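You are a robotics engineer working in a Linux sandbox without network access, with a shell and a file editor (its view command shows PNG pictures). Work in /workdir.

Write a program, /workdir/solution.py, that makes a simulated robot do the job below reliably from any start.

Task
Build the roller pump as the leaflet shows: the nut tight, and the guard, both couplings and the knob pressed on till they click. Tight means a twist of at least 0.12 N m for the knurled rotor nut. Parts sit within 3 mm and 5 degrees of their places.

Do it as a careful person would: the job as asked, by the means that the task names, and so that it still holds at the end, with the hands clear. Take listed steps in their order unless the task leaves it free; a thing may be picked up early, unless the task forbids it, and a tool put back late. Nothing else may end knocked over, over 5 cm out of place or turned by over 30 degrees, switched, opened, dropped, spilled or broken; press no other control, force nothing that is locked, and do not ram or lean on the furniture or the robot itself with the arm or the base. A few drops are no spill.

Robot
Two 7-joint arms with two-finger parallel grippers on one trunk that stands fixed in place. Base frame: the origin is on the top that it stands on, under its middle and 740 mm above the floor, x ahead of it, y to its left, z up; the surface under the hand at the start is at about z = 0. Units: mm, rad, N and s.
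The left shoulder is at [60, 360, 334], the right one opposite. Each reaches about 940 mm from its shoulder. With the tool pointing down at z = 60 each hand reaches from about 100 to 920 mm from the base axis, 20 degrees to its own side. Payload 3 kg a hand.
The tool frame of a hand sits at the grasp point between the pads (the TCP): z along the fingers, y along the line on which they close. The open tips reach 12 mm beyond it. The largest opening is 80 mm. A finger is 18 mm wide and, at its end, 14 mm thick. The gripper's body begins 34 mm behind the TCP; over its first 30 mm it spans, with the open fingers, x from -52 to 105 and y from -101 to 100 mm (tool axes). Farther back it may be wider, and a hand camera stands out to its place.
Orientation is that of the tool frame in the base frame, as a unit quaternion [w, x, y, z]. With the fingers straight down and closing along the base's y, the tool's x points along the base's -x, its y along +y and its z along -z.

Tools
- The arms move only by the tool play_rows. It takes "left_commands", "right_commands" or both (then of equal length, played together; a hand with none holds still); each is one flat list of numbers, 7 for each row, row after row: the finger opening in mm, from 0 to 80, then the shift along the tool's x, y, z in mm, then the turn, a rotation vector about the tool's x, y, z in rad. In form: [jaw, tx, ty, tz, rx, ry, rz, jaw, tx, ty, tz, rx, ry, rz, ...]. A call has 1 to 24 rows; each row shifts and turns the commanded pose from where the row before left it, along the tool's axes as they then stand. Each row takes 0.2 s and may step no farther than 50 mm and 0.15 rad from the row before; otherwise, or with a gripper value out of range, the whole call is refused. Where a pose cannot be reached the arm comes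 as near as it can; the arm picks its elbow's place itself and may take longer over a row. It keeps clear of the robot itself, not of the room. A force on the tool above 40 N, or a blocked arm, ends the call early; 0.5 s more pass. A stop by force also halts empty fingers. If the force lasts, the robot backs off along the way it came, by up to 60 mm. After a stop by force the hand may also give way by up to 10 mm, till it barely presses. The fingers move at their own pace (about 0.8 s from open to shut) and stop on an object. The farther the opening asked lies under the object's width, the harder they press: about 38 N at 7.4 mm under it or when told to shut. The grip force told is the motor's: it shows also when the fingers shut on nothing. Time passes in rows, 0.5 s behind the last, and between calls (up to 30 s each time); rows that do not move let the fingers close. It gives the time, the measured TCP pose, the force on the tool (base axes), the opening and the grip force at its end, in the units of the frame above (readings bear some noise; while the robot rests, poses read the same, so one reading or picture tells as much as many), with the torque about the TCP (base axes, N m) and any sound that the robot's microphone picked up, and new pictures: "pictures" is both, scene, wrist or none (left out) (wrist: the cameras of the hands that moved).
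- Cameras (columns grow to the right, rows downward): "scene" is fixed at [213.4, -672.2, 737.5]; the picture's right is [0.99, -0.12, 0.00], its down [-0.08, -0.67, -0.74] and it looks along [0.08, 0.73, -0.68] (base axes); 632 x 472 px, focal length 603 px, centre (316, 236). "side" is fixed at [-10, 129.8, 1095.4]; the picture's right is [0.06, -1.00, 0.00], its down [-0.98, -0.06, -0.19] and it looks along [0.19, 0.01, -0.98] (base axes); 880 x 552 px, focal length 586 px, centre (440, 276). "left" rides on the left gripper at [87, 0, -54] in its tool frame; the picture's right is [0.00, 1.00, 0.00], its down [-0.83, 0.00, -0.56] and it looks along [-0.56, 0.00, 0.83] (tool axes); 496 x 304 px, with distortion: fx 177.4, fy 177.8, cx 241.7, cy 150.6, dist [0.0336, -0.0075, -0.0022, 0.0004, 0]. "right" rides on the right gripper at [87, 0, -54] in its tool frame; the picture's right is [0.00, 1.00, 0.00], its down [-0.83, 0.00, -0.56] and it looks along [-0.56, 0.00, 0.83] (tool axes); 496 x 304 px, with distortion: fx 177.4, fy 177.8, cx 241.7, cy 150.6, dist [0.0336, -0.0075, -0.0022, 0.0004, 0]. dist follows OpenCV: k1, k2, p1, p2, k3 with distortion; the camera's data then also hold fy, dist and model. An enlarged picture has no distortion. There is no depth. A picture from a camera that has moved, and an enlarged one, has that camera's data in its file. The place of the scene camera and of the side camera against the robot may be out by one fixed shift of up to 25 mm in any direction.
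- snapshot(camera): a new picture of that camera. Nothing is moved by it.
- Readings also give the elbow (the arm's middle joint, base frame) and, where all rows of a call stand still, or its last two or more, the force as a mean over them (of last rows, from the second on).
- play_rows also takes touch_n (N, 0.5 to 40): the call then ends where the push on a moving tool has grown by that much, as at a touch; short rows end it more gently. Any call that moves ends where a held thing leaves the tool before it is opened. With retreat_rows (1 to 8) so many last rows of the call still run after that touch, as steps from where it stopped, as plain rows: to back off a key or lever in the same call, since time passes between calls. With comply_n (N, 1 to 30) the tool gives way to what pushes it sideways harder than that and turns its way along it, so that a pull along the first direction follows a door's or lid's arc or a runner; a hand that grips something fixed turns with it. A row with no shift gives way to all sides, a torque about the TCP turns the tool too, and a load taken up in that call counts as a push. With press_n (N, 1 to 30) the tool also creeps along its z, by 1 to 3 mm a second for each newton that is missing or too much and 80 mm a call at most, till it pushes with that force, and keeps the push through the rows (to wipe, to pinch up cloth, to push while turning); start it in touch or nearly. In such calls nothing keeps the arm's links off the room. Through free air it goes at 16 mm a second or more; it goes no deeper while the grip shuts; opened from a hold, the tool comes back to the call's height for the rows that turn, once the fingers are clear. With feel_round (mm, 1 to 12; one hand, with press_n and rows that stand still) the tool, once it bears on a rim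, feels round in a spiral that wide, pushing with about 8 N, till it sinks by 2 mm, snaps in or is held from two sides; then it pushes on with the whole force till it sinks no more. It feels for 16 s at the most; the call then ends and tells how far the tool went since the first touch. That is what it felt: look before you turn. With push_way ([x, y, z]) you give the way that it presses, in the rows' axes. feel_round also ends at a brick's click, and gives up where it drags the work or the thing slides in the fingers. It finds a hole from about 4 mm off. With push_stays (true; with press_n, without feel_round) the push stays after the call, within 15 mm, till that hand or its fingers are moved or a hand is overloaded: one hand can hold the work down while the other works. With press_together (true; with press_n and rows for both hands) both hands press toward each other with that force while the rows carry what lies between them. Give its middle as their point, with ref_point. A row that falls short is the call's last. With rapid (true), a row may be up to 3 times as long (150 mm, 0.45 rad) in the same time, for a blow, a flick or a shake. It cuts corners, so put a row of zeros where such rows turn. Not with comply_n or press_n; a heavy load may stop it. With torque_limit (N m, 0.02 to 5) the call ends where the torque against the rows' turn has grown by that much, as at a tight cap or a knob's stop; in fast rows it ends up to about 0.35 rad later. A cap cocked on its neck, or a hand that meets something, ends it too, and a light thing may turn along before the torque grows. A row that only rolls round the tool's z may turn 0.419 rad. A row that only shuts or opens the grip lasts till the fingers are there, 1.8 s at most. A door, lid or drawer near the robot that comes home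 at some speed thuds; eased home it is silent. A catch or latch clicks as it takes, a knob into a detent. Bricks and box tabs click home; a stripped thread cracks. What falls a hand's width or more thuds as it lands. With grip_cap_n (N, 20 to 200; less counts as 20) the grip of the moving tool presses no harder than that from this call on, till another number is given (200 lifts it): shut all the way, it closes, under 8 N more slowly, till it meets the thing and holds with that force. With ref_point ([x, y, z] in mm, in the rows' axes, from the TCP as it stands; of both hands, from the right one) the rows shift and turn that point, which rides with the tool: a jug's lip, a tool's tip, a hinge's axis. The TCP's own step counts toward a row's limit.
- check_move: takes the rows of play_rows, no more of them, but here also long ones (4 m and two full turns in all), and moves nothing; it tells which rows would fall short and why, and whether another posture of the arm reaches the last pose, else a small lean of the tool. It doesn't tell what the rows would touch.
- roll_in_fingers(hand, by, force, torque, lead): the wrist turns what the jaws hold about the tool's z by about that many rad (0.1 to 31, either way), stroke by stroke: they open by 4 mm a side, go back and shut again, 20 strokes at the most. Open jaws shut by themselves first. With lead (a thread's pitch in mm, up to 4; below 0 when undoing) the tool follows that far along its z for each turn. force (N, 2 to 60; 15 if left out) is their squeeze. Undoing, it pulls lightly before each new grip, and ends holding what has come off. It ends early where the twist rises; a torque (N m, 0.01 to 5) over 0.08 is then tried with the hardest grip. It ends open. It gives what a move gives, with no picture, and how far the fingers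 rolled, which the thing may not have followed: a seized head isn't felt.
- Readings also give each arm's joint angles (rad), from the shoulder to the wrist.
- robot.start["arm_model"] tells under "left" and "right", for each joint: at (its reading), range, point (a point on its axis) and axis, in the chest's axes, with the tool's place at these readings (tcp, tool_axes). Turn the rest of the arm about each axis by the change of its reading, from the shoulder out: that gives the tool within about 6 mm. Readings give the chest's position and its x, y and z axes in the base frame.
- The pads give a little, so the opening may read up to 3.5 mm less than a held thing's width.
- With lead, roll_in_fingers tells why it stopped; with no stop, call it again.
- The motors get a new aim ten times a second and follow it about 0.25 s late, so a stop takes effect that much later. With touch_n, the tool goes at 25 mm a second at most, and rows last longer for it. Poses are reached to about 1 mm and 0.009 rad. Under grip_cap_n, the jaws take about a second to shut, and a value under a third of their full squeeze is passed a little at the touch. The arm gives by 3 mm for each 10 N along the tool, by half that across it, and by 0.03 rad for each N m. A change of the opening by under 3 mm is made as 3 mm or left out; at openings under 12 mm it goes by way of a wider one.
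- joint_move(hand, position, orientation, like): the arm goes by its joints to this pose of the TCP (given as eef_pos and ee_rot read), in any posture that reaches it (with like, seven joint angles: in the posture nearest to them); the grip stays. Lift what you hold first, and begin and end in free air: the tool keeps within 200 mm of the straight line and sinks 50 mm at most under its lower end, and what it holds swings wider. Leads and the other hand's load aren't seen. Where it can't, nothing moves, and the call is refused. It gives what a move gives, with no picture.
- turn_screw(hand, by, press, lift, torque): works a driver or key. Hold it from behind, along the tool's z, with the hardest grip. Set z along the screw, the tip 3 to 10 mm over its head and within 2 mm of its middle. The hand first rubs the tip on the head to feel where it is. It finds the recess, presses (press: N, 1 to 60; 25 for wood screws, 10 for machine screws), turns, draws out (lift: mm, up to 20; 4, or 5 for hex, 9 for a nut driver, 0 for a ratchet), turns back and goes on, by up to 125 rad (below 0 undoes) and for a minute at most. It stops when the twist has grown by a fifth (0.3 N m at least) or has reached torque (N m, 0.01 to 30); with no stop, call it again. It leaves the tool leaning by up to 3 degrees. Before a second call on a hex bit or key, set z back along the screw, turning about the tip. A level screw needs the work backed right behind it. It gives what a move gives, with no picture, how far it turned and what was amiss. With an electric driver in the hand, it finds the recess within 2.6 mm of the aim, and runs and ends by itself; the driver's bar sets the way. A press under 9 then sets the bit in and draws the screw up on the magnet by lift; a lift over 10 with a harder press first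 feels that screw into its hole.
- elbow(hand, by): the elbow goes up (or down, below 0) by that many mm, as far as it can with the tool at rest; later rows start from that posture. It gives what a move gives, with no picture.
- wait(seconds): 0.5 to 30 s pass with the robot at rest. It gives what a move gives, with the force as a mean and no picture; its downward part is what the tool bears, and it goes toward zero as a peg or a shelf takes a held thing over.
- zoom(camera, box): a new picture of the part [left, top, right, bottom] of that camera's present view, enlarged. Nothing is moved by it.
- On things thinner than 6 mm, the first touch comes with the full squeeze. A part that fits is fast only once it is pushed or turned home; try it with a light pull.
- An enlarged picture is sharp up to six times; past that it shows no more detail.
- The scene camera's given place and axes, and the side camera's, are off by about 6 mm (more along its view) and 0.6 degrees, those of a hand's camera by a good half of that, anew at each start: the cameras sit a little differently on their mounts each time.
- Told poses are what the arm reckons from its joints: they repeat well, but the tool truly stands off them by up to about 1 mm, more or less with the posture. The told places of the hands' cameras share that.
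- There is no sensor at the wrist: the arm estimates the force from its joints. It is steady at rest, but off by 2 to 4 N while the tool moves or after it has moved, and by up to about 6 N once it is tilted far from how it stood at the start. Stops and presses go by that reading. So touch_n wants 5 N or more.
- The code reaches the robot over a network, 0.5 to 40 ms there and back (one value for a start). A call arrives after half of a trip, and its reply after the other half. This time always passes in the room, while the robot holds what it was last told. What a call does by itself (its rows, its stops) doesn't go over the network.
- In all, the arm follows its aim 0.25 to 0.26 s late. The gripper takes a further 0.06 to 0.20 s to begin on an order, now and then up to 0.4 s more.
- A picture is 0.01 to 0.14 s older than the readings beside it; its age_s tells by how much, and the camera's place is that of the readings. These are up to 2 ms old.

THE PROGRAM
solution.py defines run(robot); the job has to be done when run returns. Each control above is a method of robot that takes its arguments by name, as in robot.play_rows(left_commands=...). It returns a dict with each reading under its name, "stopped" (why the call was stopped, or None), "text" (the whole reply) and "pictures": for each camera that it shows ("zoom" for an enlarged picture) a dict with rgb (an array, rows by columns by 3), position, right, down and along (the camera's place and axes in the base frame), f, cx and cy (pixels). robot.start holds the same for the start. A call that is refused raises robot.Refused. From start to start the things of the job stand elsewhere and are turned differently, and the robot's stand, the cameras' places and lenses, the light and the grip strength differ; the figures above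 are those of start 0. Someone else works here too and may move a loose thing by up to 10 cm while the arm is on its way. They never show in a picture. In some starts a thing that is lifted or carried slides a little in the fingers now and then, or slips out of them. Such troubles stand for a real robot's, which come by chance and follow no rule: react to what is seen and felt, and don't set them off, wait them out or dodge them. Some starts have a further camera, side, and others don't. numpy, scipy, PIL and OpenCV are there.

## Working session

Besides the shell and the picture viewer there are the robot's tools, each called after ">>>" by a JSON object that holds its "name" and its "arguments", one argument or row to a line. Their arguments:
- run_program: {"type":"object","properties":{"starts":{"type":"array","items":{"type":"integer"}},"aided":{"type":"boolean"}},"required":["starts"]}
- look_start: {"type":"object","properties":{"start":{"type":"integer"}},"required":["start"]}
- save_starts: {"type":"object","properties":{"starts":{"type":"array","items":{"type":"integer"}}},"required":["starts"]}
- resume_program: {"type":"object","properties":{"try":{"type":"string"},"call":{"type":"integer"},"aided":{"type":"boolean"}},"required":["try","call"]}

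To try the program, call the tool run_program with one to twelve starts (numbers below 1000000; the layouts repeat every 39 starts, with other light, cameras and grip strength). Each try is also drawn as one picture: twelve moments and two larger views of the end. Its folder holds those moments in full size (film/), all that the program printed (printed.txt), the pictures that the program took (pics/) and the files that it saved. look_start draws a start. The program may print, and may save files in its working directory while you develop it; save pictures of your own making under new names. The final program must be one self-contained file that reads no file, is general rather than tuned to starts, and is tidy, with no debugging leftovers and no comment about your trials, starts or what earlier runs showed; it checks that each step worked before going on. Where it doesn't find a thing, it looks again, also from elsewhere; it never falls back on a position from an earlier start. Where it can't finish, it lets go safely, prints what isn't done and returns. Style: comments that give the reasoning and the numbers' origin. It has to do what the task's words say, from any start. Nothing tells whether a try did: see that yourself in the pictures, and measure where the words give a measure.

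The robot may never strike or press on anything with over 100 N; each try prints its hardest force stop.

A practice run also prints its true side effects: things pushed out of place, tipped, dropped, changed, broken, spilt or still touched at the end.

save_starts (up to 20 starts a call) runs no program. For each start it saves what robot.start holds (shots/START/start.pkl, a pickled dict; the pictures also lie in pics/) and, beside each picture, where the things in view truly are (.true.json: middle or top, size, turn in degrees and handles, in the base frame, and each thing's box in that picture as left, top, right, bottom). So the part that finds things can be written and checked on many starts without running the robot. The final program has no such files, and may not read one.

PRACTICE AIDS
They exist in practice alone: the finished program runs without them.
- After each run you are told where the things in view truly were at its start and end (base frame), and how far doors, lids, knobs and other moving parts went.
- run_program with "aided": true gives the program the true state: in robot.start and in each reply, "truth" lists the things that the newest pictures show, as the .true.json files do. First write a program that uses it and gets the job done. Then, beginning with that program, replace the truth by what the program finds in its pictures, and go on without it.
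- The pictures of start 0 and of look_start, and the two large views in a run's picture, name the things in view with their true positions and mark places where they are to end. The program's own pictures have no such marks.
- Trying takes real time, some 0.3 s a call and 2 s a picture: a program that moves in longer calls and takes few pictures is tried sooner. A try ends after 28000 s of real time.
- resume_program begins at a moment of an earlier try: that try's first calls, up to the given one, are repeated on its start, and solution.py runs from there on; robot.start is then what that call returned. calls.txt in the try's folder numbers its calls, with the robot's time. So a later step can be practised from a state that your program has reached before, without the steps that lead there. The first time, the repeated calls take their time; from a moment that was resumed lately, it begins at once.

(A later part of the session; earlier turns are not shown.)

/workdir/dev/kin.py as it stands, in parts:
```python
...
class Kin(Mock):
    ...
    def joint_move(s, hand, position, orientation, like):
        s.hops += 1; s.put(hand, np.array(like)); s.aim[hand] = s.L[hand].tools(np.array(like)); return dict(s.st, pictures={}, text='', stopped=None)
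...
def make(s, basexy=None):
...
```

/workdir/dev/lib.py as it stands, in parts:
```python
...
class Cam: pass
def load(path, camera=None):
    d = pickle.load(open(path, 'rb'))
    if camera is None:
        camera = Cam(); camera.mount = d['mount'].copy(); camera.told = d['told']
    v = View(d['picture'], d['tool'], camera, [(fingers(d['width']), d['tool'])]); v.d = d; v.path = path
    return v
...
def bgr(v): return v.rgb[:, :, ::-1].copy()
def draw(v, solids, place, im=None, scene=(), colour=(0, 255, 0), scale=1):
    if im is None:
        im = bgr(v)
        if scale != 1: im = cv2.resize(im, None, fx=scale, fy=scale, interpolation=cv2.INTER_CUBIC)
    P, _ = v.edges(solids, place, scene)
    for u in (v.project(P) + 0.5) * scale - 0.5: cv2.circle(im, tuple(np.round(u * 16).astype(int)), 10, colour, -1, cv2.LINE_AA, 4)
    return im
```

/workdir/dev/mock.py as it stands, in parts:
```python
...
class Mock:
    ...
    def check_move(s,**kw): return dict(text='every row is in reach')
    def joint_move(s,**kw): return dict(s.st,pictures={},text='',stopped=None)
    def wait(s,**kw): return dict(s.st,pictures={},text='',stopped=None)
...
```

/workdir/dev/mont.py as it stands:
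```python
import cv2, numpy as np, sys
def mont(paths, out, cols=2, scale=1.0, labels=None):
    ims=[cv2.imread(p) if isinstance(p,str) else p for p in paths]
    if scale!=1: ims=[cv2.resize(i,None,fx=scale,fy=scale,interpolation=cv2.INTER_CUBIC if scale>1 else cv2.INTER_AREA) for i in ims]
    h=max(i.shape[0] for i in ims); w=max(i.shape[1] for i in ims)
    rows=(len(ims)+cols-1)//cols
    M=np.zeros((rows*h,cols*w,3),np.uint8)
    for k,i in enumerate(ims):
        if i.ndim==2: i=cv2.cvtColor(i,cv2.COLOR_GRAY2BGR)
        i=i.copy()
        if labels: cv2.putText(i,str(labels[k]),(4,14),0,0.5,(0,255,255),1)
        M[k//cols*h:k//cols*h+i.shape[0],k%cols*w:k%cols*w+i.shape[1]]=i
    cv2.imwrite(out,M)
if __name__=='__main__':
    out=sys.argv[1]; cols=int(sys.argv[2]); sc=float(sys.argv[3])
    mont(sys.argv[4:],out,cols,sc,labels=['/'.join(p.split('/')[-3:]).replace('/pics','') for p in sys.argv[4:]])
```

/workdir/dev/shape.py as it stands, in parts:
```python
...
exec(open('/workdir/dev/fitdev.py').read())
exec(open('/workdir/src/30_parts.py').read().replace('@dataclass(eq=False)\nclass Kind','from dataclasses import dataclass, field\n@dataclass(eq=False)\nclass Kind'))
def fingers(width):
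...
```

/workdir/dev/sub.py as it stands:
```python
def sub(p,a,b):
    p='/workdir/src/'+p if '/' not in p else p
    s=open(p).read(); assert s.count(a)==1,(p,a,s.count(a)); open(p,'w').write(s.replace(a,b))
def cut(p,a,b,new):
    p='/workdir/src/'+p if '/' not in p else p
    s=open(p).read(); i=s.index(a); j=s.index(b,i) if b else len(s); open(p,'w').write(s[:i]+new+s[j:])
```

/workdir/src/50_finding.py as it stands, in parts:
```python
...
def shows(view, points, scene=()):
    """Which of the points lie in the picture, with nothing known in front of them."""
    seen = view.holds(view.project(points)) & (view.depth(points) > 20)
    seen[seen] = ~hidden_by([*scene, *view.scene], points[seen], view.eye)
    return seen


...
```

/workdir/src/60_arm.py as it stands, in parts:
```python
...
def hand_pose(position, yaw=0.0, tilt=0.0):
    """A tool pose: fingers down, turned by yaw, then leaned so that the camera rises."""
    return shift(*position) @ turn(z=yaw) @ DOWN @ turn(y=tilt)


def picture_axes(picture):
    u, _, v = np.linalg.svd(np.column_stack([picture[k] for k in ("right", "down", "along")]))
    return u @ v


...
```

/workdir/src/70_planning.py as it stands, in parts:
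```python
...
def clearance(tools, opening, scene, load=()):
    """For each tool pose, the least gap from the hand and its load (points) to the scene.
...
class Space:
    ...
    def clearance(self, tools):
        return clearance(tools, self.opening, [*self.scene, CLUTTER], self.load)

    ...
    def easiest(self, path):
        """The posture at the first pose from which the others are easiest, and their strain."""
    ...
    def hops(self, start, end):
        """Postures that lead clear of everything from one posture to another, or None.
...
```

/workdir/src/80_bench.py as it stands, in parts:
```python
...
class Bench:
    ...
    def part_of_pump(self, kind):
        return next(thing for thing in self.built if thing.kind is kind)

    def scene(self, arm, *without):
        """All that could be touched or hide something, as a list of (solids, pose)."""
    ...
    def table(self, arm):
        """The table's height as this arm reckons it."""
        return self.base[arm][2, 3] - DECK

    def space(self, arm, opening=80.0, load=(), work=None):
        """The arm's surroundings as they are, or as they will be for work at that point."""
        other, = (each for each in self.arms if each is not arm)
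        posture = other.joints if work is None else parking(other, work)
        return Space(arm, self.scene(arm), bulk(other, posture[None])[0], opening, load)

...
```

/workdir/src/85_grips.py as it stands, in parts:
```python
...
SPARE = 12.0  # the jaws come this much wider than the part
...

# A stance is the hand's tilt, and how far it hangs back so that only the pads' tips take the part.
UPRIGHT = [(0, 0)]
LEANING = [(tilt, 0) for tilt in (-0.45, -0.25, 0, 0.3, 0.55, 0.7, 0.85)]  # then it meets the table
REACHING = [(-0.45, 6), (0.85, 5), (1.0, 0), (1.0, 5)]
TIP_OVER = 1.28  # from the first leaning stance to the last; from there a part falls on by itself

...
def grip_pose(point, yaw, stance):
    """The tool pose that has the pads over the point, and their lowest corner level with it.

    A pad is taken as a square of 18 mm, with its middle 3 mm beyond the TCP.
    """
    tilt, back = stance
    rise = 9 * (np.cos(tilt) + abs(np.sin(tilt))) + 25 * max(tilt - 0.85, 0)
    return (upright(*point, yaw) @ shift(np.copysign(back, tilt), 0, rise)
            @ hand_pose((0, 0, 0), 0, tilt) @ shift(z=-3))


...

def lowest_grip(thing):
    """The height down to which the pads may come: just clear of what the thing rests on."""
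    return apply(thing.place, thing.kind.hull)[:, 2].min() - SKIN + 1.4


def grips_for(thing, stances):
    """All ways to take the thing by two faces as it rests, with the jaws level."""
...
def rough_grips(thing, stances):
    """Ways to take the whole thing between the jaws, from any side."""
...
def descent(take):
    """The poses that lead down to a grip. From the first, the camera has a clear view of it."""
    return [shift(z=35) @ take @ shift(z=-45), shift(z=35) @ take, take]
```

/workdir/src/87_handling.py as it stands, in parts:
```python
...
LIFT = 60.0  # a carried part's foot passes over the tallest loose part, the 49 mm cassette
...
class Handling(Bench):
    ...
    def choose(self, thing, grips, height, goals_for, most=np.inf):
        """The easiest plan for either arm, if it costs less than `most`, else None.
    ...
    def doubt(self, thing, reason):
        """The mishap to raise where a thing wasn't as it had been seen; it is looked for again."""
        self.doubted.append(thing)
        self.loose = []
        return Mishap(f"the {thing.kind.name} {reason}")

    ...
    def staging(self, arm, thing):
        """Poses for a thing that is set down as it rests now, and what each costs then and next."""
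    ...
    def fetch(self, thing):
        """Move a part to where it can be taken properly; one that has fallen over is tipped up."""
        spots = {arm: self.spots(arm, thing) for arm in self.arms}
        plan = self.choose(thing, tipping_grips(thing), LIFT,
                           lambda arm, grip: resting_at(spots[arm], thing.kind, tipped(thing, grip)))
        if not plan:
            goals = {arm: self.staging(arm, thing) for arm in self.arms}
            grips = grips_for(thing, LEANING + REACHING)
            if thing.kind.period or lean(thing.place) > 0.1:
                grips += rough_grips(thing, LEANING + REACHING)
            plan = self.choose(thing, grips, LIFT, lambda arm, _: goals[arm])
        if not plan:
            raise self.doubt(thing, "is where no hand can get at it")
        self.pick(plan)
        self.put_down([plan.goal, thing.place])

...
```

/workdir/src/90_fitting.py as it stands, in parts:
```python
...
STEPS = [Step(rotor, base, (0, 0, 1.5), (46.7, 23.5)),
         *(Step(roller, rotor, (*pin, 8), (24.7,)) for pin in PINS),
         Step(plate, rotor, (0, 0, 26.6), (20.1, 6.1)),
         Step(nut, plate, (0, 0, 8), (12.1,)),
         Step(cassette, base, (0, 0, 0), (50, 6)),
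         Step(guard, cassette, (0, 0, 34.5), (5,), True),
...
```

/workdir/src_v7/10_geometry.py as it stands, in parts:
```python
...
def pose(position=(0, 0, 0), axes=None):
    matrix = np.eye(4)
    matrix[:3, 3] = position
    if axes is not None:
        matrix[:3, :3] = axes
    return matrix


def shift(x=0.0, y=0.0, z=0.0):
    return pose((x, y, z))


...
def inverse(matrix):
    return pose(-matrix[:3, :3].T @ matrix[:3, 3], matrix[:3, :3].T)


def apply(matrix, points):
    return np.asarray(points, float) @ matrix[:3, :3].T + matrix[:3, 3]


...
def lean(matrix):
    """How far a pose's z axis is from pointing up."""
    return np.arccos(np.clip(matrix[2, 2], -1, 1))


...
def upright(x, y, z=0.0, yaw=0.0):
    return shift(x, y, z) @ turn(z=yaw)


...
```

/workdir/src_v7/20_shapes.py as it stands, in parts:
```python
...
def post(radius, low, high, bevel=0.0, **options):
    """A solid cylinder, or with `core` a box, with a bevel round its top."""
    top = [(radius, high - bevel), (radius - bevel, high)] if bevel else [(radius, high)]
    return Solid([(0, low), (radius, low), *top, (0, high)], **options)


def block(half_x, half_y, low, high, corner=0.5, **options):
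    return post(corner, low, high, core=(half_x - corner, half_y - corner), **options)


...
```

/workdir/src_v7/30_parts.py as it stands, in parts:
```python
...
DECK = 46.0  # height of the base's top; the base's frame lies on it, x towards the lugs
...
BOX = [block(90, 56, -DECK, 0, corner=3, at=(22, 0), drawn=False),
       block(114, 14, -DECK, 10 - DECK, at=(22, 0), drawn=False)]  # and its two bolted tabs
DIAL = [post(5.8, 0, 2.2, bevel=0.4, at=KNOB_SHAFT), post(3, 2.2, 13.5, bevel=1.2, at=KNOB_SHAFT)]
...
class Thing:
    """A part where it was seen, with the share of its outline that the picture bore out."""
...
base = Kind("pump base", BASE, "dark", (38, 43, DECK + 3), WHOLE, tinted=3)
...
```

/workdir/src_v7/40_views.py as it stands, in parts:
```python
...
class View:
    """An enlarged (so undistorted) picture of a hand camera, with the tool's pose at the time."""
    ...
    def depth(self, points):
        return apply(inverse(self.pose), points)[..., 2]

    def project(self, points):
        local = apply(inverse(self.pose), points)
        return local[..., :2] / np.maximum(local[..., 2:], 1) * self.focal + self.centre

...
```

```bash
cd /workdir && export OMP_NUM_THREADS=1 OPENBLAS_NUM_THREADS=1; cat > /tmp/t3.py <<'E'
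__name__='x'
exec(open('/workdir/dev/kin.py').read())
ims=[]
for s,kind,upto in ((16,inlet,11),(23,outlet,10)):
  for n in (upto,0):
    job=make(s); thing=next(t for t in job.world if t.kind is kind)
    for step in STEPS[:n]:
        job.built.append(Thing(step.kind, job.part_of_pump(step.host).place @ shift(*step.seat))); job.world.remove(next(t for t in job.world if t.kind is step.kind))
    job.loose=job.world; arm=job.arms[1]
    print(s,n,'in base',apply(inverse(job.base[arm]),thing.middle),'axis',(inverse(job.base[arm])@thing.place)[:3,2])
    grips=grips_for(thing,LEANING+REACHING)+rough_grips(thing,LEANING+REACHING)
    takes=np.array([thing.place@g.tool for g in grips])
    c=clearance(takes,[g.width+SPARE for g in grips],job.scene(arm,thing)); c2=clearance(takes,[g.width+6 for g in grips],job.scene(arm,thing))
    for i in np.argsort(-c2)[:7]:
        T=takes[i]; d=descent(T)
        print('  ',round(c[i],1),round(c2[i],1),'w',round(grips[i].width),grips[i].rough,'tilt',round(np.arcsin(T[2,0]),2),'yaw',round(np.degrees(np.arctan2(-T[0,1],T[1,1]))),[round(job.space(a,work=thing.middle).easiest([*d,shift(z=60)@T])[1],1) for a in job.arms])
  st=pickle.load(open(f'/workdir/shots/{s}/start.pkl','rb'))
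  for name in ('scene','side'):
    if name in st['pictures']:
        pic=st['pictures'][name]; c=Cam(); c.mount=pose(); v=View(pic,pose(pic['position'],picture_axes(pic)),c); u=v.project(thing.middle).astype(int)
        ims.append(cv2.resize(bgr(v)[u[1]-60:u[1]+60,u[0]-60:u[0]+60],None,fx=3,fy=3,interpolation=cv2.INTER_CUBIC))
cv2.imwrite('/workdir/view/a.png',np.hstack(ims))
E
python3 /tmp/t3.py
```

```text
16 11 in base [126.69 -36.37 -37.7 ] axis [0.49 0.88 0.  ]
   -1.0 -0.3 w 29 True tilt -0.45 yaw 60 [np.float64(1.3), np.float64(11.7)]
   -1.6 -1.5 w 29 True tilt 1.0 yaw -120 [np.float64(37.8), np.float64(4182.4)]
   -1.7 -1.7 w 29 True tilt 0.85 yaw -120 [np.float64(7.3), np.float64(880.4)]
   -3.3 -3.3 w 31 True tilt 1.0 yaw -105 [np.float64(36.1), np.float64(5721.3)]
   -3.3 -3.3 w 31 True tilt 1.0 yaw -105 [np.float64(34.1), np.float64(6788.2)]
   -3.3 -3.3 w 31 True tilt 1.0 yaw -90 [np.float64(0.4), np.float64(167.8)]
   -3.3 -3.3 w 31 True tilt 1.0 yaw -90 [np.float64(0.5), np.float64(155.6)]
16 0 in base [126.69 -36.37 -37.7 ] axis [0.49 0.88 0.  ]
   -1.0 -0.3 w 29 True tilt -0.45 yaw 60 [np.float64(1.3), np.float64(11.7)]
   -1.6 -1.5 w 29 True tilt 1.0 yaw -120 [np.float64(37.8), np.float64(4182.4)]
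   -1.7 -1.7 w 29 True tilt 0.85 yaw -120 [np.float64(7.3), np.float64(880.4)]
   -3.3 -3.3 w 31 True tilt 1.0 yaw -90 [np.float64(0.5), np.float64(155.6)]
   -3.3 -3.3 w 31 True tilt 1.0 yaw -90 [np.float64(0.4), np.float64(167.8)]
   -3.3 -3.3 w 31 True tilt 1.0 yaw -105 [np.float64(36.1), np.float64(5721.3)]
   -3.3 -3.3 w 31 True tilt 1.0 yaw -105 [np.float64(34.1), np.float64(6788.2)]
23 10 in base [121.   -27.29 -37.7 ] axis [-0. -1.  0.]
   -3.3 -3.3 w 29 True tilt 1.0 yaw -90 [np.float64(2.4), np.float64(76.9)]
   -3.3 -3.3 w 29 True tilt 1.0 yaw -90 [np.float64(1.9), np.float64(47.6)]
   -3.3 -3.3 w 31 True tilt 1.0 yaw -75 [np.float64(0.0), np.float64(5.9)]
   -4.5 -4.5 w 29 True tilt -0.25 yaw 90 [np.float64(0.0), np.float64(30.6)]
   -4.5 -4.5 w 29 True tilt 0.55 yaw -90 [np.float64(0.0), np.float64(10.2)]
   -4.5 -4.5 w 29 True tilt 0.7 yaw -90 [np.float64(0.0), np.float64(32.0)]
   -4.5 -4.5 w 29 True tilt 0.85 yaw -90 [np.float64(0.5), np.float64(34.7)]
23 0 in base [121.   -27.29 -37.7 ] axis [-0. -1.  0.]
   -3.3 -3.3 w 31 True tilt 1.0 yaw -75 [np.float64(0.0), np.float64(5.9)]
   -3.3 -3.3 w 29 True tilt 1.0 yaw -90 [np.float64(1.9), np.float64(47.6)]
   -3.3 -3.3 w 29 True tilt 1.0 yaw -90 [np.float64(2.4), np.float64(76.9)]
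   -4.5 -4.5 w 29 True tilt 0.85 yaw -90 [np.float64(0.5), np.float64(34.7)]
   -4.5 -4.5 w 29 True tilt 0.55 yaw -90 [np.float64(0.0), np.float64(10.2)]
   -4.5 -4.5 w 29 True tilt 0.3 yaw -90 [np.float64(0.0), np.float64(41.2)]
   -4.5 -4.5 w 29 True tilt 0.0 yaw -90 [np.float64(0.0), np.float64(11.0)]
```

View /workdir/view/a.png

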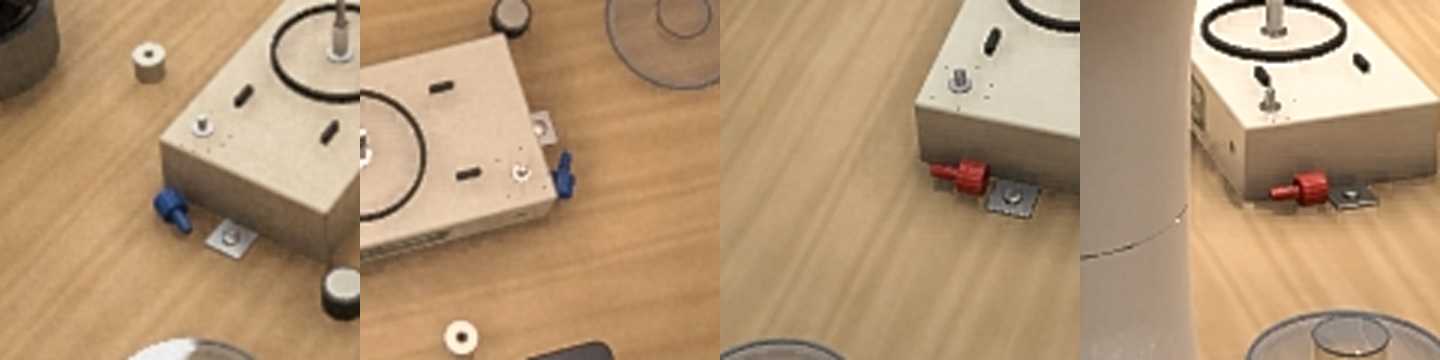

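```bash
cd /workdir && export OMP_NUM_THREADS=1 OPENBLAS_NUM_THREADS=1; cat > /tmp/t4.py <<'E'
exec(open('/workdir/dev/lib.py').read())
c=[]
for run in sorted(glob.glob('runs/03[45]_*')+glob.glob('runs/040_*')):
    if not os.path.exists(run+'/state00.pkl'): continue
    st=pickle.load(open(run+'/state00.pkl','rb'))
    for p in sorted(glob.glob(run+'/v*.pkl')):
        v=load(p); k=int(v.d['side']=='right'); v.camera.mount=st['arms'][k]['mount']; B=st['base'][k]
        for e in (1,-1):
            P=apply(B,[[22+e*x,y,-44] for x in (92,112) for y in (-12,12)])
            sc=[(BOX[:1],B)]
            if shows(v,P,sc).all():
                c.append((v.focal/v.depth(P[0]),p,e,B,v))
c.sort(key=lambda t:-t[0]); print([(round(float(t[0]),1),t[1],t[2]) for t in c[:12]])
pickle.dump([(t[1],t[2],t[3],t[4].camera.mount) for t in c[:40]],open('/tmp/tabs.pkl','wb'))
ims=[]
for _,p,e,B,v in c[:12]:
    im=draw(v,[block(90,56,-DECK,0,corner=3,at=(22,0)),block(11,11,-DECK,2-DECK,at=(22+e*101,0)),post(4,2-DECK,6-DECK,at=(22+e*101,0))],B,scale=3)
    u=(v.project(apply(B,[22+e*101,0,-44]))*3).astype(int); im=cv2.copyMakeBorder(im,180,180,180,180,0); ims.append(im[u[1]:u[1]+360,u[0]:u[0]+360])
cv2.imwrite('view/a.png',np.vstack([np.hstack(ims[i:i+4]) for i in (0,4,8)]))
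E
python3 /tmp/t4.py
```

```text
[(2.7, 'runs/034_start8/v024.pkl', -1), (1.8, 'runs/035_start20/v085.pkl', -1), (1.4, 'runs/035_start30/v096.pkl', 1), (1.3, 'runs/035_start5/v075.pkl', -1), (1.3, 'runs/035_start5/v076.pkl', -1), (1.3, 'runs/035_start20/v084.pkl', -1), (1.2, 'runs/035_start38/v065.pkl', 1), (1.0, 'runs/034_start8/v008.pkl', 1), (1.0, 'runs/035_start19/v129.pkl', 1), (1.0, 'runs/034_start8/v007.pkl', 1), (1.0, 'runs/035_start19/v279.pkl', -1), (1.0, 'runs/035_start19/v216.pkl', -1)]
```

View /workdir/view/a.png

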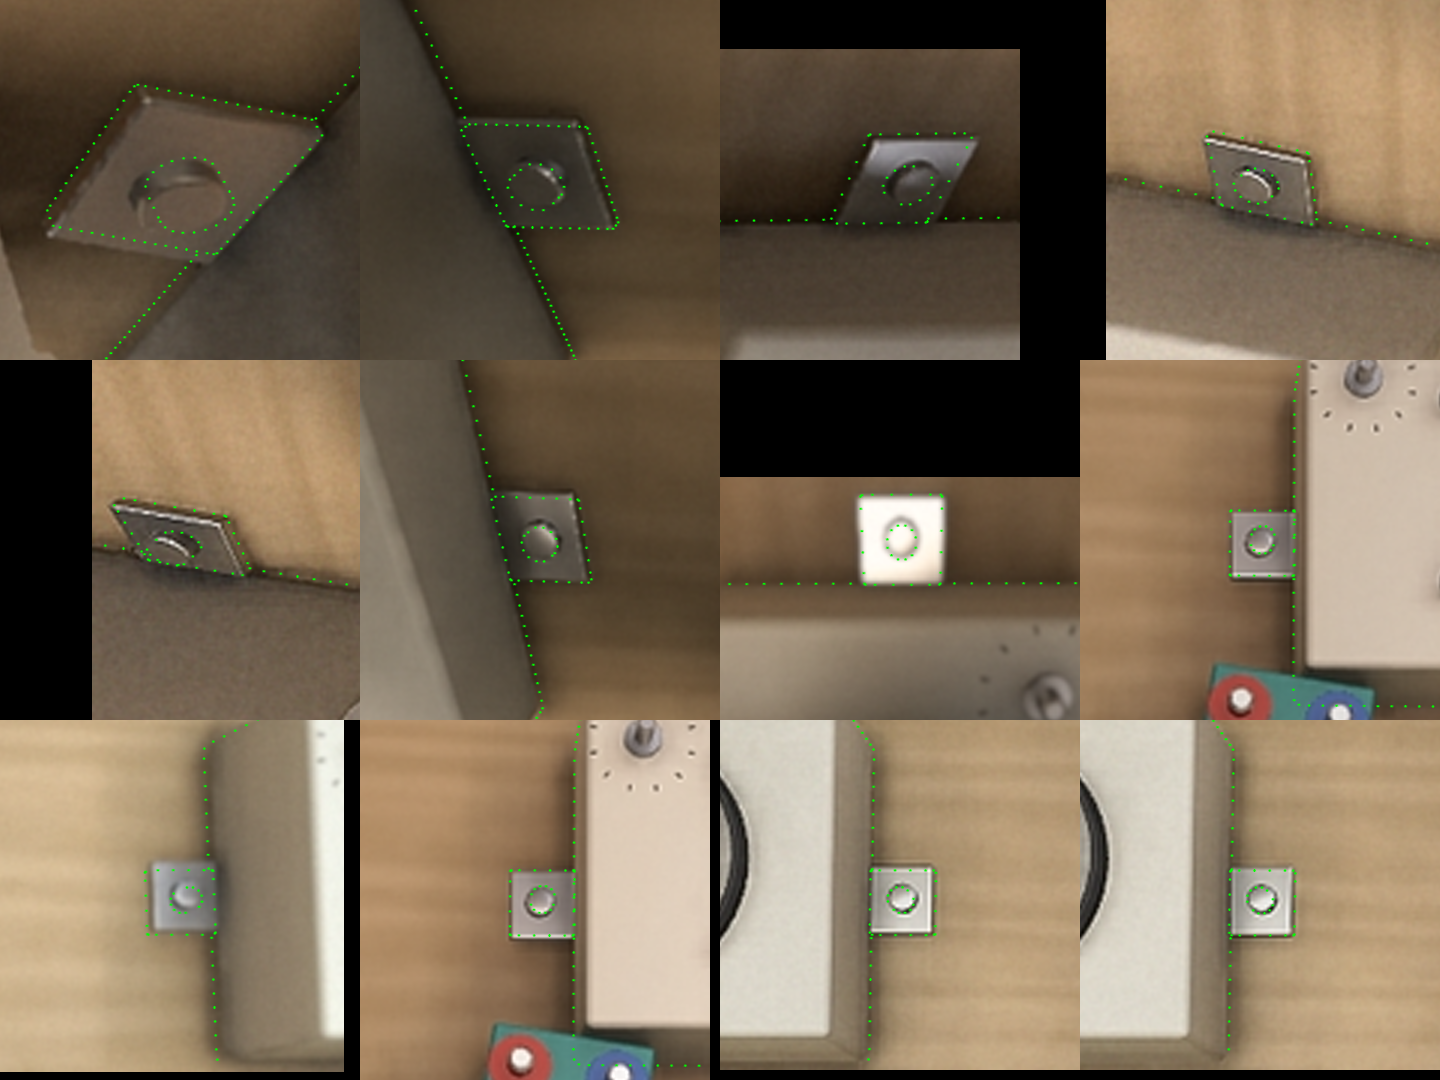

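```bash
cd /workdir && export OMP_NUM_THREADS=1 OPENBLAS_NUM_THREADS=1; python3 - <<'E'
exec(open('/workdir/dev/sub.py').read())
sub('30_parts.py','''       block(114, 14, -DECK, 10 - DECK, at=(22, 0), drawn=False)]  # and its two bolted tabs''','''       block(112, 12, -DECK, 3 - DECK, at=(22, 0), drawn=False),  # its two tabs and their bolts
       *(post(5, 3 - DECK, 6 - DECK, at=(x, 0), drawn=False) for x in (-79, 123))]''')
cut('85_grips.py','# A stance is','TIP_OVER =','''# A stance is the hand's tilt, how far it hangs back so that only the pads' tips take the part, and
# how far it stays up. Beyond the leaning ones the hand meets the table.
UPRIGHT = [(0, 0, 0)]
LEANING = [(tilt, 0, 0) for tilt in (-0.45, -0.25, 0, 0.3, 0.55, 0.7, 0.85)]
REACHING = [(-0.45, 6, 0), (0.85, 5, 0), (1.0, 0, 4), (1.0, 5, 4)]
CRAMPED = list(itertools.product((-0.45, -0.25, -0.1, 0.1, 0.3, 0.55, 0.85), (0, 3, 6), (2, 4, 6)))
''')
cut('85_grips.py','    tilt, back = stance','def lowest_grip','''    tilt, back, up = stance
    up += 9 * (np.cos(tilt) + abs(np.sin(tilt)))
    return (upright(*point, yaw) @ shift(np.copysign(back, tilt), 0, up)
            @ hand_pose((0, 0, 0), 0, tilt) @ shift(z=-3))


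def stance_cost(stance):
    tilt, back, up = stance
    return abs(tilt) + (back + up) / 2


''')
cut('87_handling.py','        if not plan:\n            goals = {arm: self.staging','        if not plan:\n            raise self.doubt(thing, "is where','''        goals = {arm: self.staging(arm, thing) for arm in self.arms if not plan}
        for stances in (LEANING + REACHING, CRAMPED):
            grips = grips_for(thing, stances)
            if thing.kind.period or lean(thing.place) > 0.1:
                grips += rough_grips(thing, stances)
            plan = plan or self.choose(thing, grips, LIFT, lambda arm, _: goals[arm])
''')
E
sed -i 's/grips=grips_for(thing,LEANING+REACHING)+rough_grips(thing,LEANING+REACHING)/grips=grips_for(thing,CRAMPED)+rough_grips(thing,CRAMPED+LEANING+REACHING)/; s/for n in (upto,0)/for n in (upto,9)/; s/for i in np.argsort(-c2)\[:7\]/for i in sorted(np.flatnonzero(c>0.5),key=lambda i:grips[i].cost)[:7]/; s/round(c2\[i\],1),/round(grips[i].cost,1),/' /tmp/t3.py; python3 /tmp/t3.py; python3 dev/kin.py 16 23
```

```text
16 11 in base [126.69 -36.37 -37.7 ] axis [0.49 0.88 0.  ]
   1.2 5.2 w 31 True tilt -0.25 yaw 90 [np.float64(0.1), np.float64(3.5)]
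   1.3 5.5 w 31 True tilt -0.45 yaw 90 [np.float64(0.0), np.float64(3.9)]
   1.3 5.5 w 31 True tilt 0.55 yaw -90 [np.float64(0.2), np.float64(7.6)]
   2.0 5.8 w 31 True tilt -0.25 yaw 75 [np.float64(0.6), np.float64(3.7)]
   1.2 5.8 w 31 True tilt 0.85 yaw -90 [np.float64(3.7), np.float64(43.7)]
   1.9 6.0 w 31 True tilt -0.45 yaw 75 [np.float64(0.4), np.float64(7.8)]
   1.1 6.0 w 31 True tilt -0.45 yaw 90 [np.float64(0.0), np.float64(3.9)]
16 9 in base [126.69 -36.37 -37.7 ] axis [0.49 0.88 0.  ]
   0.5 5.1 w 31 True tilt -0.1 yaw 75 [np.float64(0.7), np.float64(5.0)]
   1.2 5.2 w 31 True tilt -0.25 yaw 90 [np.float64(0.1), np.float64(3.5)]
   1.3 5.5 w 31 True tilt -0.45 yaw 90 [np.float64(0.0), np.float64(3.9)]
   1.3 5.5 w 31 True tilt 0.55 yaw -90 [np.float64(0.2), np.float64(7.6)]
   1.0 5.6 w 31 True tilt -0.1 yaw 75 [np.float64(0.7), np.float64(5.3)]
   2.0 5.8 w 31 True tilt -0.25 yaw 75 [np.float64(0.6), np.float64(3.7)]
   1.2 5.8 w 31 True tilt 0.85 yaw -90 [np.float64(3.7), np.float64(43.7)]
23 10 in base [121.   -27.29 -37.7 ] axis [-0. -1.  0.]
   0.7 7.0 w 29 True tilt -0.45 yaw 90 [np.float64(0.0), np.float64(9.4)]
   0.9 7.0 w 29 True tilt 0.55 yaw -90 [np.float64(0.0), np.float64(10.7)]
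   0.9 7.3 w 29 True tilt 0.85 yaw -90 [np.float64(0.5), np.float64(36.5)]
   1.9 7.8 w 29 True tilt -0.25 yaw 90 [np.float64(0.0), np.float64(101.1)]
   1.3 8.0 w 29 True tilt -0.45 yaw 90 [np.float64(0.0), np.float64(9.9)]
   1.1 8.1 w 29 True tilt 0.55 yaw -90 [np.float64(0.0), np.float64(10.6)]
   1.3 8.2 w 29 True tilt -0.25 yaw 90 [np.float64(0.0), np.float64(115.7)]
23 9 in base [121.   -27.29 -37.7 ] axis [-0. -1.  0.]
   0.7 7.0 w 29 True tilt -0.45 yaw 90 [np.float64(0.0), np.float64(9.4)]
   0.9 7.0 w 29 True tilt 0.55 yaw -90 [np.float64(0.0), np.float64(10.7)]
   0.9 7.3 w 29 True tilt 0.85 yaw -90 [np.float64(0.5), np.float64(36.5)]
   1.3 7.6 w 29 True tilt -0.1 yaw 90 [np.float64(0.0), np.float64(35.9)]
   1.9 7.8 w 29 True tilt -0.25 yaw 90 [np.float64(0.0), np.float64(101.1)]
   1.3 8.0 w 29 True tilt -0.45 yaw 90 [np.float64(0.0), np.float64(9.9)]
   1.1 8.1 w 29 True tilt 0.55 yaw -90 [np.float64(0.0), np.float64(10.6)]
16 25s sw17: rol(106,38)>(420,-330) r t0.30; inl c13+1; inl(189,-55)>(227,-201) l t-0.45R
23 20s sw19: out c14+1; out(248,-149)>(383,170) l t0.85R; inl c10+4
```

```bash
cd /workdir && export OMP_NUM_THREADS=1 OPENBLAS_NUM_THREADS=1; python3 - <<'E'
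s=open('/workdir/dev/mock.py').read()
s=s.replace("    def joint_move(s,**kw): return dict(s.st,pictures={},text='',stopped=None)","    def joint_move(s,hand,position,orientation,like):\n        s.st.update({hand+'_eef_pos':position,hand+'_ee_rot':orientation,hand+'_joint angles':like}); return dict(s.st,pictures={},text='',stopped=None)")
open('/workdir/dev/mock.py','w').write(s)
E
python3 dev/build.py dev && python3 dev/mock.py 8
```

```text
Stopped, since the pump's base was not found. Not fitted: rotor, roller, roller, roller, roller, plate, nut, cassette, guard, knob, outlet coupling, inlet coupling.
mock ok 15
```

>>> {"name": "run_program", "arguments": {
  "starts": [8,23]
}}

```text
start 8: the program ran to its end; ended at 1205 s after 594 calls; force stops 0; side effects: none; picture: runs/041_start8/film.png
truly, at the start (base frame, mm): pump rotor middle [161.0, 52.0, 16.0], turned 14.0 degrees; nylon roller middle [254.0, 33.0, 9.0], turned -67.0 degrees; nylon roller middle [278.0, -81.0, 9.0], turned -131.0 degrees; nylon roller middle [252.0, 309.0, 9.0], turned 25.0 degrees; nylon roller middle [291.0, 181.0, 9.0], turned 92.0 degrees; rotor plate middle [361.0, 225.0, 4.0], turned 32.0 degrees; hose cassette middle [292.0, -202.0, 25.0], turned 171.0 degrees; knurled rotor nut middle [11.0, 256.0, 7.0], turned -16.0 degrees; rotor guard middle [202.0, -531.0, 12.0], turned -112.0 degrees; inlet coupling middle [321.0, -387.0, 9.0], turned 27.0 degrees; outlet coupling middle [306.0, 70.0, 9.0], turned -30.0 degrees; speed knob middle [40.0, -229.0, 9.0], turned 152.0 degrees; pump leaflet middle [521.0, -116.0, 133.0], turned -90.0 degrees
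truly, at the end (base frame, mm): pump rotor middle [175.0, -78.0, 64.0], turned 90.0 degrees; nylon roller middle [192.0, -95.0, 65.0], turned -157.0 degrees; nylon roller middle [158.0, -95.0, 65.0], turned -102.0 degrees; nylon roller middle [191.0, -62.0, 65.0], turned 146.0 degrees; nylon roller middle [158.0, -62.0, 65.0], turned 153.0 degrees; rotor plate middle [175.0, -78.0, 78.0], turned 0.0 degrees; hose cassette middle [292.0, -202.0, 25.0], turned 171.0 degrees; knurled rotor nut middle [11.0, 256.0, 7.0], turned -16.0 degrees; rotor guard middle [202.0, -531.0, 12.0], turned -112.0 degrees; inlet coupling middle [321.0, -387.0, 9.0], turned 27.0 degrees; outlet coupling middle [306.0, 70.0, 9.0], turned -30.0 degrees; speed knob middle [40.0, -229.0, 9.0], turned 152.0 degrees; meter cover middle [305.0, 700.0, 23.0], turned -90.0 degrees; meter chassis middle [175.0, 700.0, 32.0], turned -90.0 degrees; filtered sample flask middle [190.0, -855.0, 9.0], turned -95.0 degrees; optics block middle [186.0, 870.0, 10.0], turned -90.0 degrees
Trying again: the nut could not be reached.
Trying again: the nut could not be reached.
Trying again: the nut could not be reached.
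Trying again: the nut could not be reached.
Trying again: the nut could not be reached.
Trying again: the nut could not be reached.
Trying again: the nut could not be reached.
Trying again: the nut could not be reached.
Trying again: the nut could not be reached.
Trying again: the nut could not be reached.
Trying again: the nut could not be reached.
Trying again: the nut could not be reached.
Trying again: the nut could not be reached.
Trying again: the nut could not be reached.
Trying again: the nut could not be reached.
Trying again: the nut could not be reached.
Trying again: the nut could not be reached.
Trying again: the nut could not be reached.
Trying again: the nut could not be reached.
Trying again: the nut could not be reached.
Trying again: the nut could not be reached.
Trying again: the nut could not be reached.
Trying again: the nut could not be reached.
Trying again: the nut could not be reached.
Trying again: the nut could not be reached.
Stopped, since the nut could not be fitted. Not fitted: nut, cassette, guard, knob, outlet coupling, inlet coupling.

start 23: the program ran to its end; ended at 2356 s after 1535 calls; force stops 0; side effects: none; picture: runs/041_start23/film.png
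truly, at the start (base frame, mm): pump rotor middle [540.0, 224.0, 16.0], turned 24.0 degrees; nylon roller middle [94.0, 200.0, 9.0], turned -159.0 degrees; nylon roller middle [422.0, 246.0, 9.0], turned 7.0 degrees; nylon roller middle [356.0, -148.0, 9.0], turned -77.0 degrees; nylon roller middle [268.0, 249.0, 9.0], turned 12.0 degrees; rotor plate middle [335.0, 118.0, 4.0], turned 123.0 degrees; hose cassette middle [143.0, 91.0, 25.0], turned 149.0 degrees; knurled rotor nut middle [508.0, 290.0, 7.0], turned 71.0 degrees; rotor guard middle [210.0, -314.0, 12.0], turned -89.0 degrees; inlet coupling middle [456.0, 144.0, 9.0], turned -57.0 degrees; outlet coupling middle [245.0, -149.0, 9.0], turned -180.0 degrees; speed knob middle [391.0, -214.0, 9.0], turned 59.0 degrees; pump leaflet middle [604.0, -133.0, 133.0], turned -92.0 degrees; thumb nut middle [360.0, 455.0, 9.0], turned 90.0 degrees; reading knob middle [435.0, 540.0, 9.0], turned 90.0 degrees; thumb nut middle [360.0, 520.0, 9.0], turned 90.0 degrees
truly, at the end (base frame, mm): pump rotor middle [275.0, -28.0, 64.0], turned 2.0 degrees; nylon roller middle [291.0, -10.0, 65.0], turned -94.0 degrees; nylon roller middle [258.0, -11.0, 65.0], turned 134.0 degrees; nylon roller middle [259.0, -45.0, 65.0], turned 137.0 degrees; rotor plate middle [275.0, -28.0, 78.0], turned 0.0 degrees; hose cassette middle [275.0, -42.0, 71.0], turned -89.0 degrees; knurled rotor nut middle [275.0, -28.0, 90.0], turned 26.0 degrees; rotor guard middle [275.0, -29.0, 93.0], turned 1.0 degrees; inlet coupling middle [260.0, -90.0, 102.0], turned -172.0 degrees; outlet coupling middle [291.0, -90.0, 102.0], turned -18.0 degrees; speed knob middle [239.0, -122.0, 57.0], turned 75.0 degrees; pond sample flask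 middle [190.0, -805.0, 9.0], turned -86.0 degrees; meter chassis middle [275.0, 750.0, 32.0], turned -90.0 degrees; filtered sample flask middle [290.0, -805.0, 9.0], turned -95.0 degrees; meter cover middle [405.0, 750.0, 23.0], turned -90.0 degrees; optics block middle [286.0, 920.0, 10.0], turned -90.0 degrees
Trying again: the roller or something near it was in the hand's way.
Trying again: the roller slipped out of the fingers.
Trying again: the roller is not where it was seen.
Trying again: the roller is not where it was seen.
Trying again: the roller is not where it was seen.
Trying again: the roller is not where it was seen.
Trying again: the roller is not where it was seen.
Trying again: the roller is not where it was seen.
Trying again: the roller is not where it was seen.
Trying again: the roller could not be reached.
Trying again: the roller is not where it was seen.
Trying again: the roller is where no hand can get at it.
Trying again: the roller could not be reached.
Trying again: the roller is not where it was seen.
Trying again: the roller is not where it was seen.
Trying again: the roller could not be reached.
Trying again: the roller could not be reached.
Trying again: the roller could not be reached.
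Trying again: the roller could not be reached.
Trying again: the roller could not be reached.
Trying again: the roller could not be reached.
Trying again: the roller could not be reached.
Trying again: the roller could not be reached.
Trying again: the roller could not be reached.
Trying again: the roller could not be reached.
Trying again: the roller is where no hand can get at it.
Trying again: the cassette slipped out of the fingers.
Trying again: the guard could not be reached.
Trying again: the guard slipped out of the fingers.
Trying again: the guard could not be reached.
Trying again: the guard could not be reached.
Trying again: the guard could not be reached.
Trying again: the guard could not be reached.
Trying again: the guard could not be reached.
Trying again: the guard could not be reached.
Trying again: the guard could not be reached.
Trying again: the guard could not be reached.
Trying again: the guard could not be reached.
Trying again: the guard could not be reached.
Trying again: the guard could not be reached.
Trying again: the guard could not be reached.
Trying again: the guard could not be reached.
Trying again: the guard could not be reached.
Trying again: the guard could not be reached.
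Trying again: the guard could not be reached.
Trying again: the guard could not be reached.
Trying again: the inlet coupling slipped out of the fingers.
```

```bash
cd /workdir; grep -n "hop off\|hop refused" runs/041_start8/log.txt | head -8; grep -n -A22 "\] nut" runs/041_start8/log.txt | head -50 | cut -c1-260
```

```text
11:[39s v15]    hop refused left [ 192.81 -181.54  215.69] [ 0.38  0.24  1.    2.25 -0.69  0.7  -1.66] it found no way there; nothing moved
14:[43s v15]    hop off [-0.16 -0.    0.16  0.    0.01 -0.01 -0.01]
17:[56s v16]    hop off [ 0.12 -0.   -0.12  0.   -0.01 -0.    0.01]
23:[85s v19]    hop off [-0.12  0.    0.12 -0.    0.    0.   -0.  ]
48:[192s v28]    hop off [ 0.08 -0.   -0.07  0.   -0.03  0.    0.02]
101:[395s v48]    hop refused right [ 226.74 -388.77  479.03] [-1.33 -0.57  1.67  2.9  -1.07  2.68 -2.24] it found no way there; nothing moved
129:[509s v54]    hop refused right [ 10.23 234.97 202.4 ] [ 0.91  0.29  0.7   2.28 -0.69  0.28  0.6 ] it found no way there; nothing moved
145:[578s v54]    hop off [ 0.08  0.   -0.08 -0.   -0.02  0.01  0.01]
115:[455s v54] nut
116-[455s v54]   plan none 0
117-[455s v54]   plan none 0
118-[466s v54]   plan right 5.96 7.95 [ 12.32 257.53   7.  ] [360.   130.     0.39] 24 0.45 0.45
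119-[466s v54]    swing left 67.15 0.00 3
120-[478s v54]    go right [  6.92 237.36  93.24] 1.95 ('swing', array([ 1.36,  0.51,  0.21,  2.14, -1.3 ,  0.2 ,  1.46]))
121-[478s v54]    swing right 0.00 54.33 6
122-[486s v54]   MISHAP the nut could not be reached
123:[487s v54] nut
124-[487s v54]   plan none 0
125-[487s v54]   plan none 0
126-[498s v54]   plan right 7.20 9.36 [ 12.32 257.53   7.  ] [360.   130.     0.39] 24 0.45 0.45
127-[508s v54]    go right [ 17.73 237.36  93.24] 2.12 ('swing', array([ 1.18,  0.55,  0.31,  2.21, -0.93, -0.02,  0.51]))
128-[508s v54]    swing right 47.92 126.76 2
129-[509s v54]    hop refused right [ 10.23 234.97 202.4 ] [ 0.91  0.29  0.7   2.28 -0.69  0.28  0.6 ] it found no way there; nothing moved
130-[509s v54]   MISHAP the nut could not be reached
131:[511s v54] nut
132-[511s v54]   plan none 0
133-[511s v54]   plan none 0
134-[522s v54]   plan left 5.83 10.11 [ 12.32 257.53   7.  ] [420.   360.     0.23] 24 0.85 0.85
135-[522s v54]    swing right 0.00 0.00 6
136-[540s v54]    go left [ -5.71 226.3   82.38] 4.06 ('swing', array([ 0.28,  1.15,  1.33,  2.82, -0.99,  1.65,  0.83]))
137-[547s v54]    swing left 0.00 78.64 None
138-[547s v54]   MISHAP the nut could not be reached
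139:[553s v54] nut
140-[553s v54]   plan none 0
141-[553s v54]   plan none 0
142-[565s v54]   plan right 10.96 12.95 [ 12.32 257.53   7.  ] [360.   130.     0.39] 24 0.45 0.45
143-[565s v54]    go right [  6.92 237.36  93.24] 1.95 ('swing', array([ 1.36,  0.51,  0.21,  2.14, -1.3 ,  0.2 ,  1.46]))
144-[566s v54]    swing right 0.00 54.33 7
145-[578s v54]    hop off [ 0.08  0.   -0.08 -0.   -0.02  0.01  0.01]
146-[583s v54]   MISHAP the nut could not be reached
147:[584s v54] nut
148-[584s v54]   plan none 0
149-[584s v54]   plan none 0
150-[597s v54]   plan left 9.83 14.11 [ 12.32 257.53   7.  ] [420.   360.     0.23] 24 0.85 0.85
151-[597s v54]    swing right 48.28 0.00 6
152-[617s v54]    go left [ -5.71 226.3   82.38] 4.06 ('swing', array([ 0.28,  1.15,  1.33,  2.82, -0.99,  1.65,  0.83]))
153-[624s v54]    swing left 0.00 78.64 None
154-[624s v54]   MISHAP the nut could not be reached
155:[630s v54] nut
156-[630s v54]   plan none 0
157-[631s v54]   plan none 0
158-[643s v54]   plan left 7.37 14.90 [ 12.32 257.53   7.  ] [420.   360.     0.23] 24 0.85 0.85
159-[658s v54]    go left [ 21.66 222.69  82.38] 7.13 ('swing', array([-0.39,  1.52,  1.24,  2.85, -1.1 ,  1.77,  1.19]))
160-[660s v54]    swing left 0.00 137.62 6
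161-[676s v54]   MISHAP the nut could not be reached
162:[678s v54] nut
163-[678s v54]   plan none 0
164-[678s v54]   plan none 0
```

```bash
cd /workdir && grep -c "hop off" runs/041_start23/log.txt; grep "hop refused" runs/041_start23/log.txt | sed 's/.*\] *//' | cut -c1-150 | sort | uniq -c | sort -rn | head; grep -v "  go \|swing\|passed\|measure\|push\|  down\|gripped\|pressed" runs/041_start23/log.txt | head -60 | cut -c1-230
```

```text
8
     28 it found no way there; nothing moved
[39s v16] calibrated left 6 first [ 3.08 -4.52  0.78  2.33  0.02  0.59] mount [ 2.02 -0.73  0.44] [-0.23  0.08  0.06] base [275.54 -27.62  46.82] -89.95 [0.86, 0.94, 0.89, 0.97, 0.88, 0.95]
[76s v22] calibrated right 6 first [ 2.74 -4.85  0.33  0.02  0.62  6.74] mount [ 0.62 -0.48  6.55] [-0.35 -0.19 -0.09] base [275.17 -28.    46.31] -90.11 [0.83, 0.96, 0.86, 0.95, 0.89, 0.96]
[90s v22] loose pla336,118:1.00 gua209,-314:1.00 kno391,-214:0.97 nut509,291:0.95 rol423,247:0.90 cas154,86:0.90 rol96,200:0.89 rol358,-149:0.85 rol269,250:0.82 rot541,225:0.68 nut281,477:0.61 nut438,543U:0.53 out244,-149L:0.52 ro
[90s v22] rotor
[90s v22]   plan left 5.20 5.20 [540.93 224.53  16.35] [275.54 -27.62  48.32] 13.80 0.00 0.00
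[110s v23]   hover [-1.19 -0.33  0.  ] 0.80
[110s v23]   flipped 0.25
[144s v28]   check [-0.37  0.   -0.39] 0.71 True
[144s v28] roller
[145s v28]   plan left 3.00 3.00 [423.46 246.57   9.  ] [292.52 -10.61  56.33] 20 0.00 0.00
[148s v29]   hover [-1.1  -0.82  0.  ] 0.76
[179s v33]   check [0.31 0.82 0.51] 0.78 True
[179s v33] roller
[179s v33]   plan right 4.23 4.25 [ 95.51 199.87   9.  ] [257.82 -11.11  55.85] 20 0.00 0.00
[194s v34]   hover [-0.86  0.05  0.  ] 0.63
[196s v34]     #134 play_rows [95.8, 201.0, 52.7] stop 2 (right hand): touch
[196s v34]   MISHAP the roller or something near it was in the hand's way
[197s v34] roller
[234s v44] loose pla336,118:1.00 gua209,-313:0.99 nut509,291:0.93 kno390,-214:0.88 cas107,132:0.87 rol358,-149:0.85 rol95,199:0.84 rol269,249:0.83 rol282,476:0.62 out244,-148L:0.56 nut438,542U:0.49 inl457,144L:0.48 nut275,592L:0.4
[235s v44]   plan right 3.61 3.92 [ 357.82 -148.6     9.  ] [257.82 -11.11  55.85] 20 0.00 0.00
[245s v45]   hover [-1.73  0.43  0.  ] 0.90
[288s v49]   check [-0.05 -0.2   0.92] 0.84 True
[288s v49] roller
[289s v49]   plan right 3.02 3.15 [268.66 249.47   9.  ] [257.3  -44.7   55.87] 20 0.00 0.00
[300s v50]   hover [-0.33 -0.35  0.  ] 0.82
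[308s v51]     #201 play_rows [267.8, 248.7, 150.2] stop 5 (right hand): the held thing left the tool
[308s v51]   MISHAP the roller slipped out of the fingers
[309s v51] roller
[343s v61] loose pla336,118:1.00 gua209,-314:0.99 nut509,291:0.93 kno391,-213:0.88 cas107,132:0.87 rol95,199:0.83 rol266,251:0.83 rol281,476:0.57 rol281,492:0.55 nut438,542U:0.55 out244,-148L:0.52 inl457,145L:0.49 kno274,552L:0.46
[344s v61]   plan right 5.15 5.28 [266.05 251.44   9.  ] [257.3  -44.7   55.87] 20 0.00 0.00
[359s v62]   hover [-0.28  0.02  0.  ] 0.85
[393s v66]   check [ 0.23 -0.2   0.3 ] 0.66 True
[393s v66] roller
[393s v66]   plan none 16
[393s v66]   plan none 0
[397s v66]   plan left 4.10 5.45 [281.2 475.5   9. ] [420.   400.     0.82] 20 0.55 0.55
[414s v67]   hover [-0.43  1.3   0.  ] 0.23
[414s v67]   MISHAP the roller is not where it was seen
[416s v67] roller
[441s v77] loose gua209,-314:1.00 pla336,118:1.00 nut509,291:0.92 cas107,132:0.88 rol95,200:0.86 kno391,-213:0.84 rol282,476:0.61 rol435,540L:0.56 rol281,492:0.56 out244,-149L:0.51 inl458,144L:0.49 kno276,-153L:0.48 rol266,568L:0.
[441s v77]   plan left 3.35 5.36 [435.3  539.87   9.89] [422.55 399.62   3.48] 20 0.45 0.83
[457s v78]   hover [-0.26  0.17  0.  ] 0.28
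[457s v78]   MISHAP the roller is not where it was seen
[458s v78] roller
[482s v88] loose pla336,118:1.00 gua209,-314:1.00 nut509,291:0.93 cas107,132:0.88 kno391,-214:0.85 rol95,199:0.83 nut438,542U:0.57 out245,-149L:0.54 inl458,144L:0.51 kno273,489:0.47 kno267,557L:0.46 kno280,475L:0.43 nut278,597U:0.
[530s v98] loose kno393,-213:1.00 pla335,118:1.00 gua209,-314:1.00 nut510,292:0.93 cas106,133:0.90 rol95,201:0.85 kno280,47L:0.58 inl456,144L:0.57 nut438,542U:0.57 out245,-149L:0.54 kno273,489:0.47 kno267,557L:0.46 kno88,162L:0.44
[588s v108] loose kno393,-213:1.00 pla335,118:1.00 gua209,-314:1.00 nut509,290:0.97 cas106,133:0.90 rol96,199:0.87 inl458,143L:0.64 kno269,554L:0.63 kno276,477L:0.61 kno280,47L:0.58 nut438,542U:0.57 rol361,520:0.54 out245,-149L:0.
[589s v108]   plan left 5.15 7.35 [360.94 519.68   9.  ] [292.28 -45.26  56.33] 20 0.00 0.00
[616s v109]   hover [ 0.7 -1.7  0. ] 0.18
[616s v109]   MISHAP the roller is not where it was seen
[617s v109] roller
[641s v119] loose pla336,118:1.00 gua209,-314:1.00 nut509,291:0.93 kno391,-214:0.88 cas107,132:0.86 rol95,200:0.84 kno271,558L:0.58 rol282,476:0.57 rol281,492:0.54 out244,-148L:0.54 rol436,539L:0.53 inl457,145L:0.50 nut278,597U:0.
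[642s v119]   plan none 16
[642s v119]   plan none 0
[646s v119]   plan left 7.61 8.93 [281.09 492.18   9.  ] [420.   400.     0.82] 20 0.70 0.70
[669s v120]   hover [-0.38  0.17  0.  ] 0.16
[669s v120]   MISHAP the roller is not where it was seen
[671s v120] roller
[699s v130] loose pla336,118:1.00 gua209,-314:0.98 nut509,291:0.96 rol95,200:0.89 cas107,132:0.88 kno391,-213:0.84 rol282,476:0.59 kno275,-152L:0.58 kno278,52L:0.55 rol435,540L:0.53 rol268,567L:0.48 inl457,144L:0.48 nut275,592L:0.
[699s v130]   plan none 0
```

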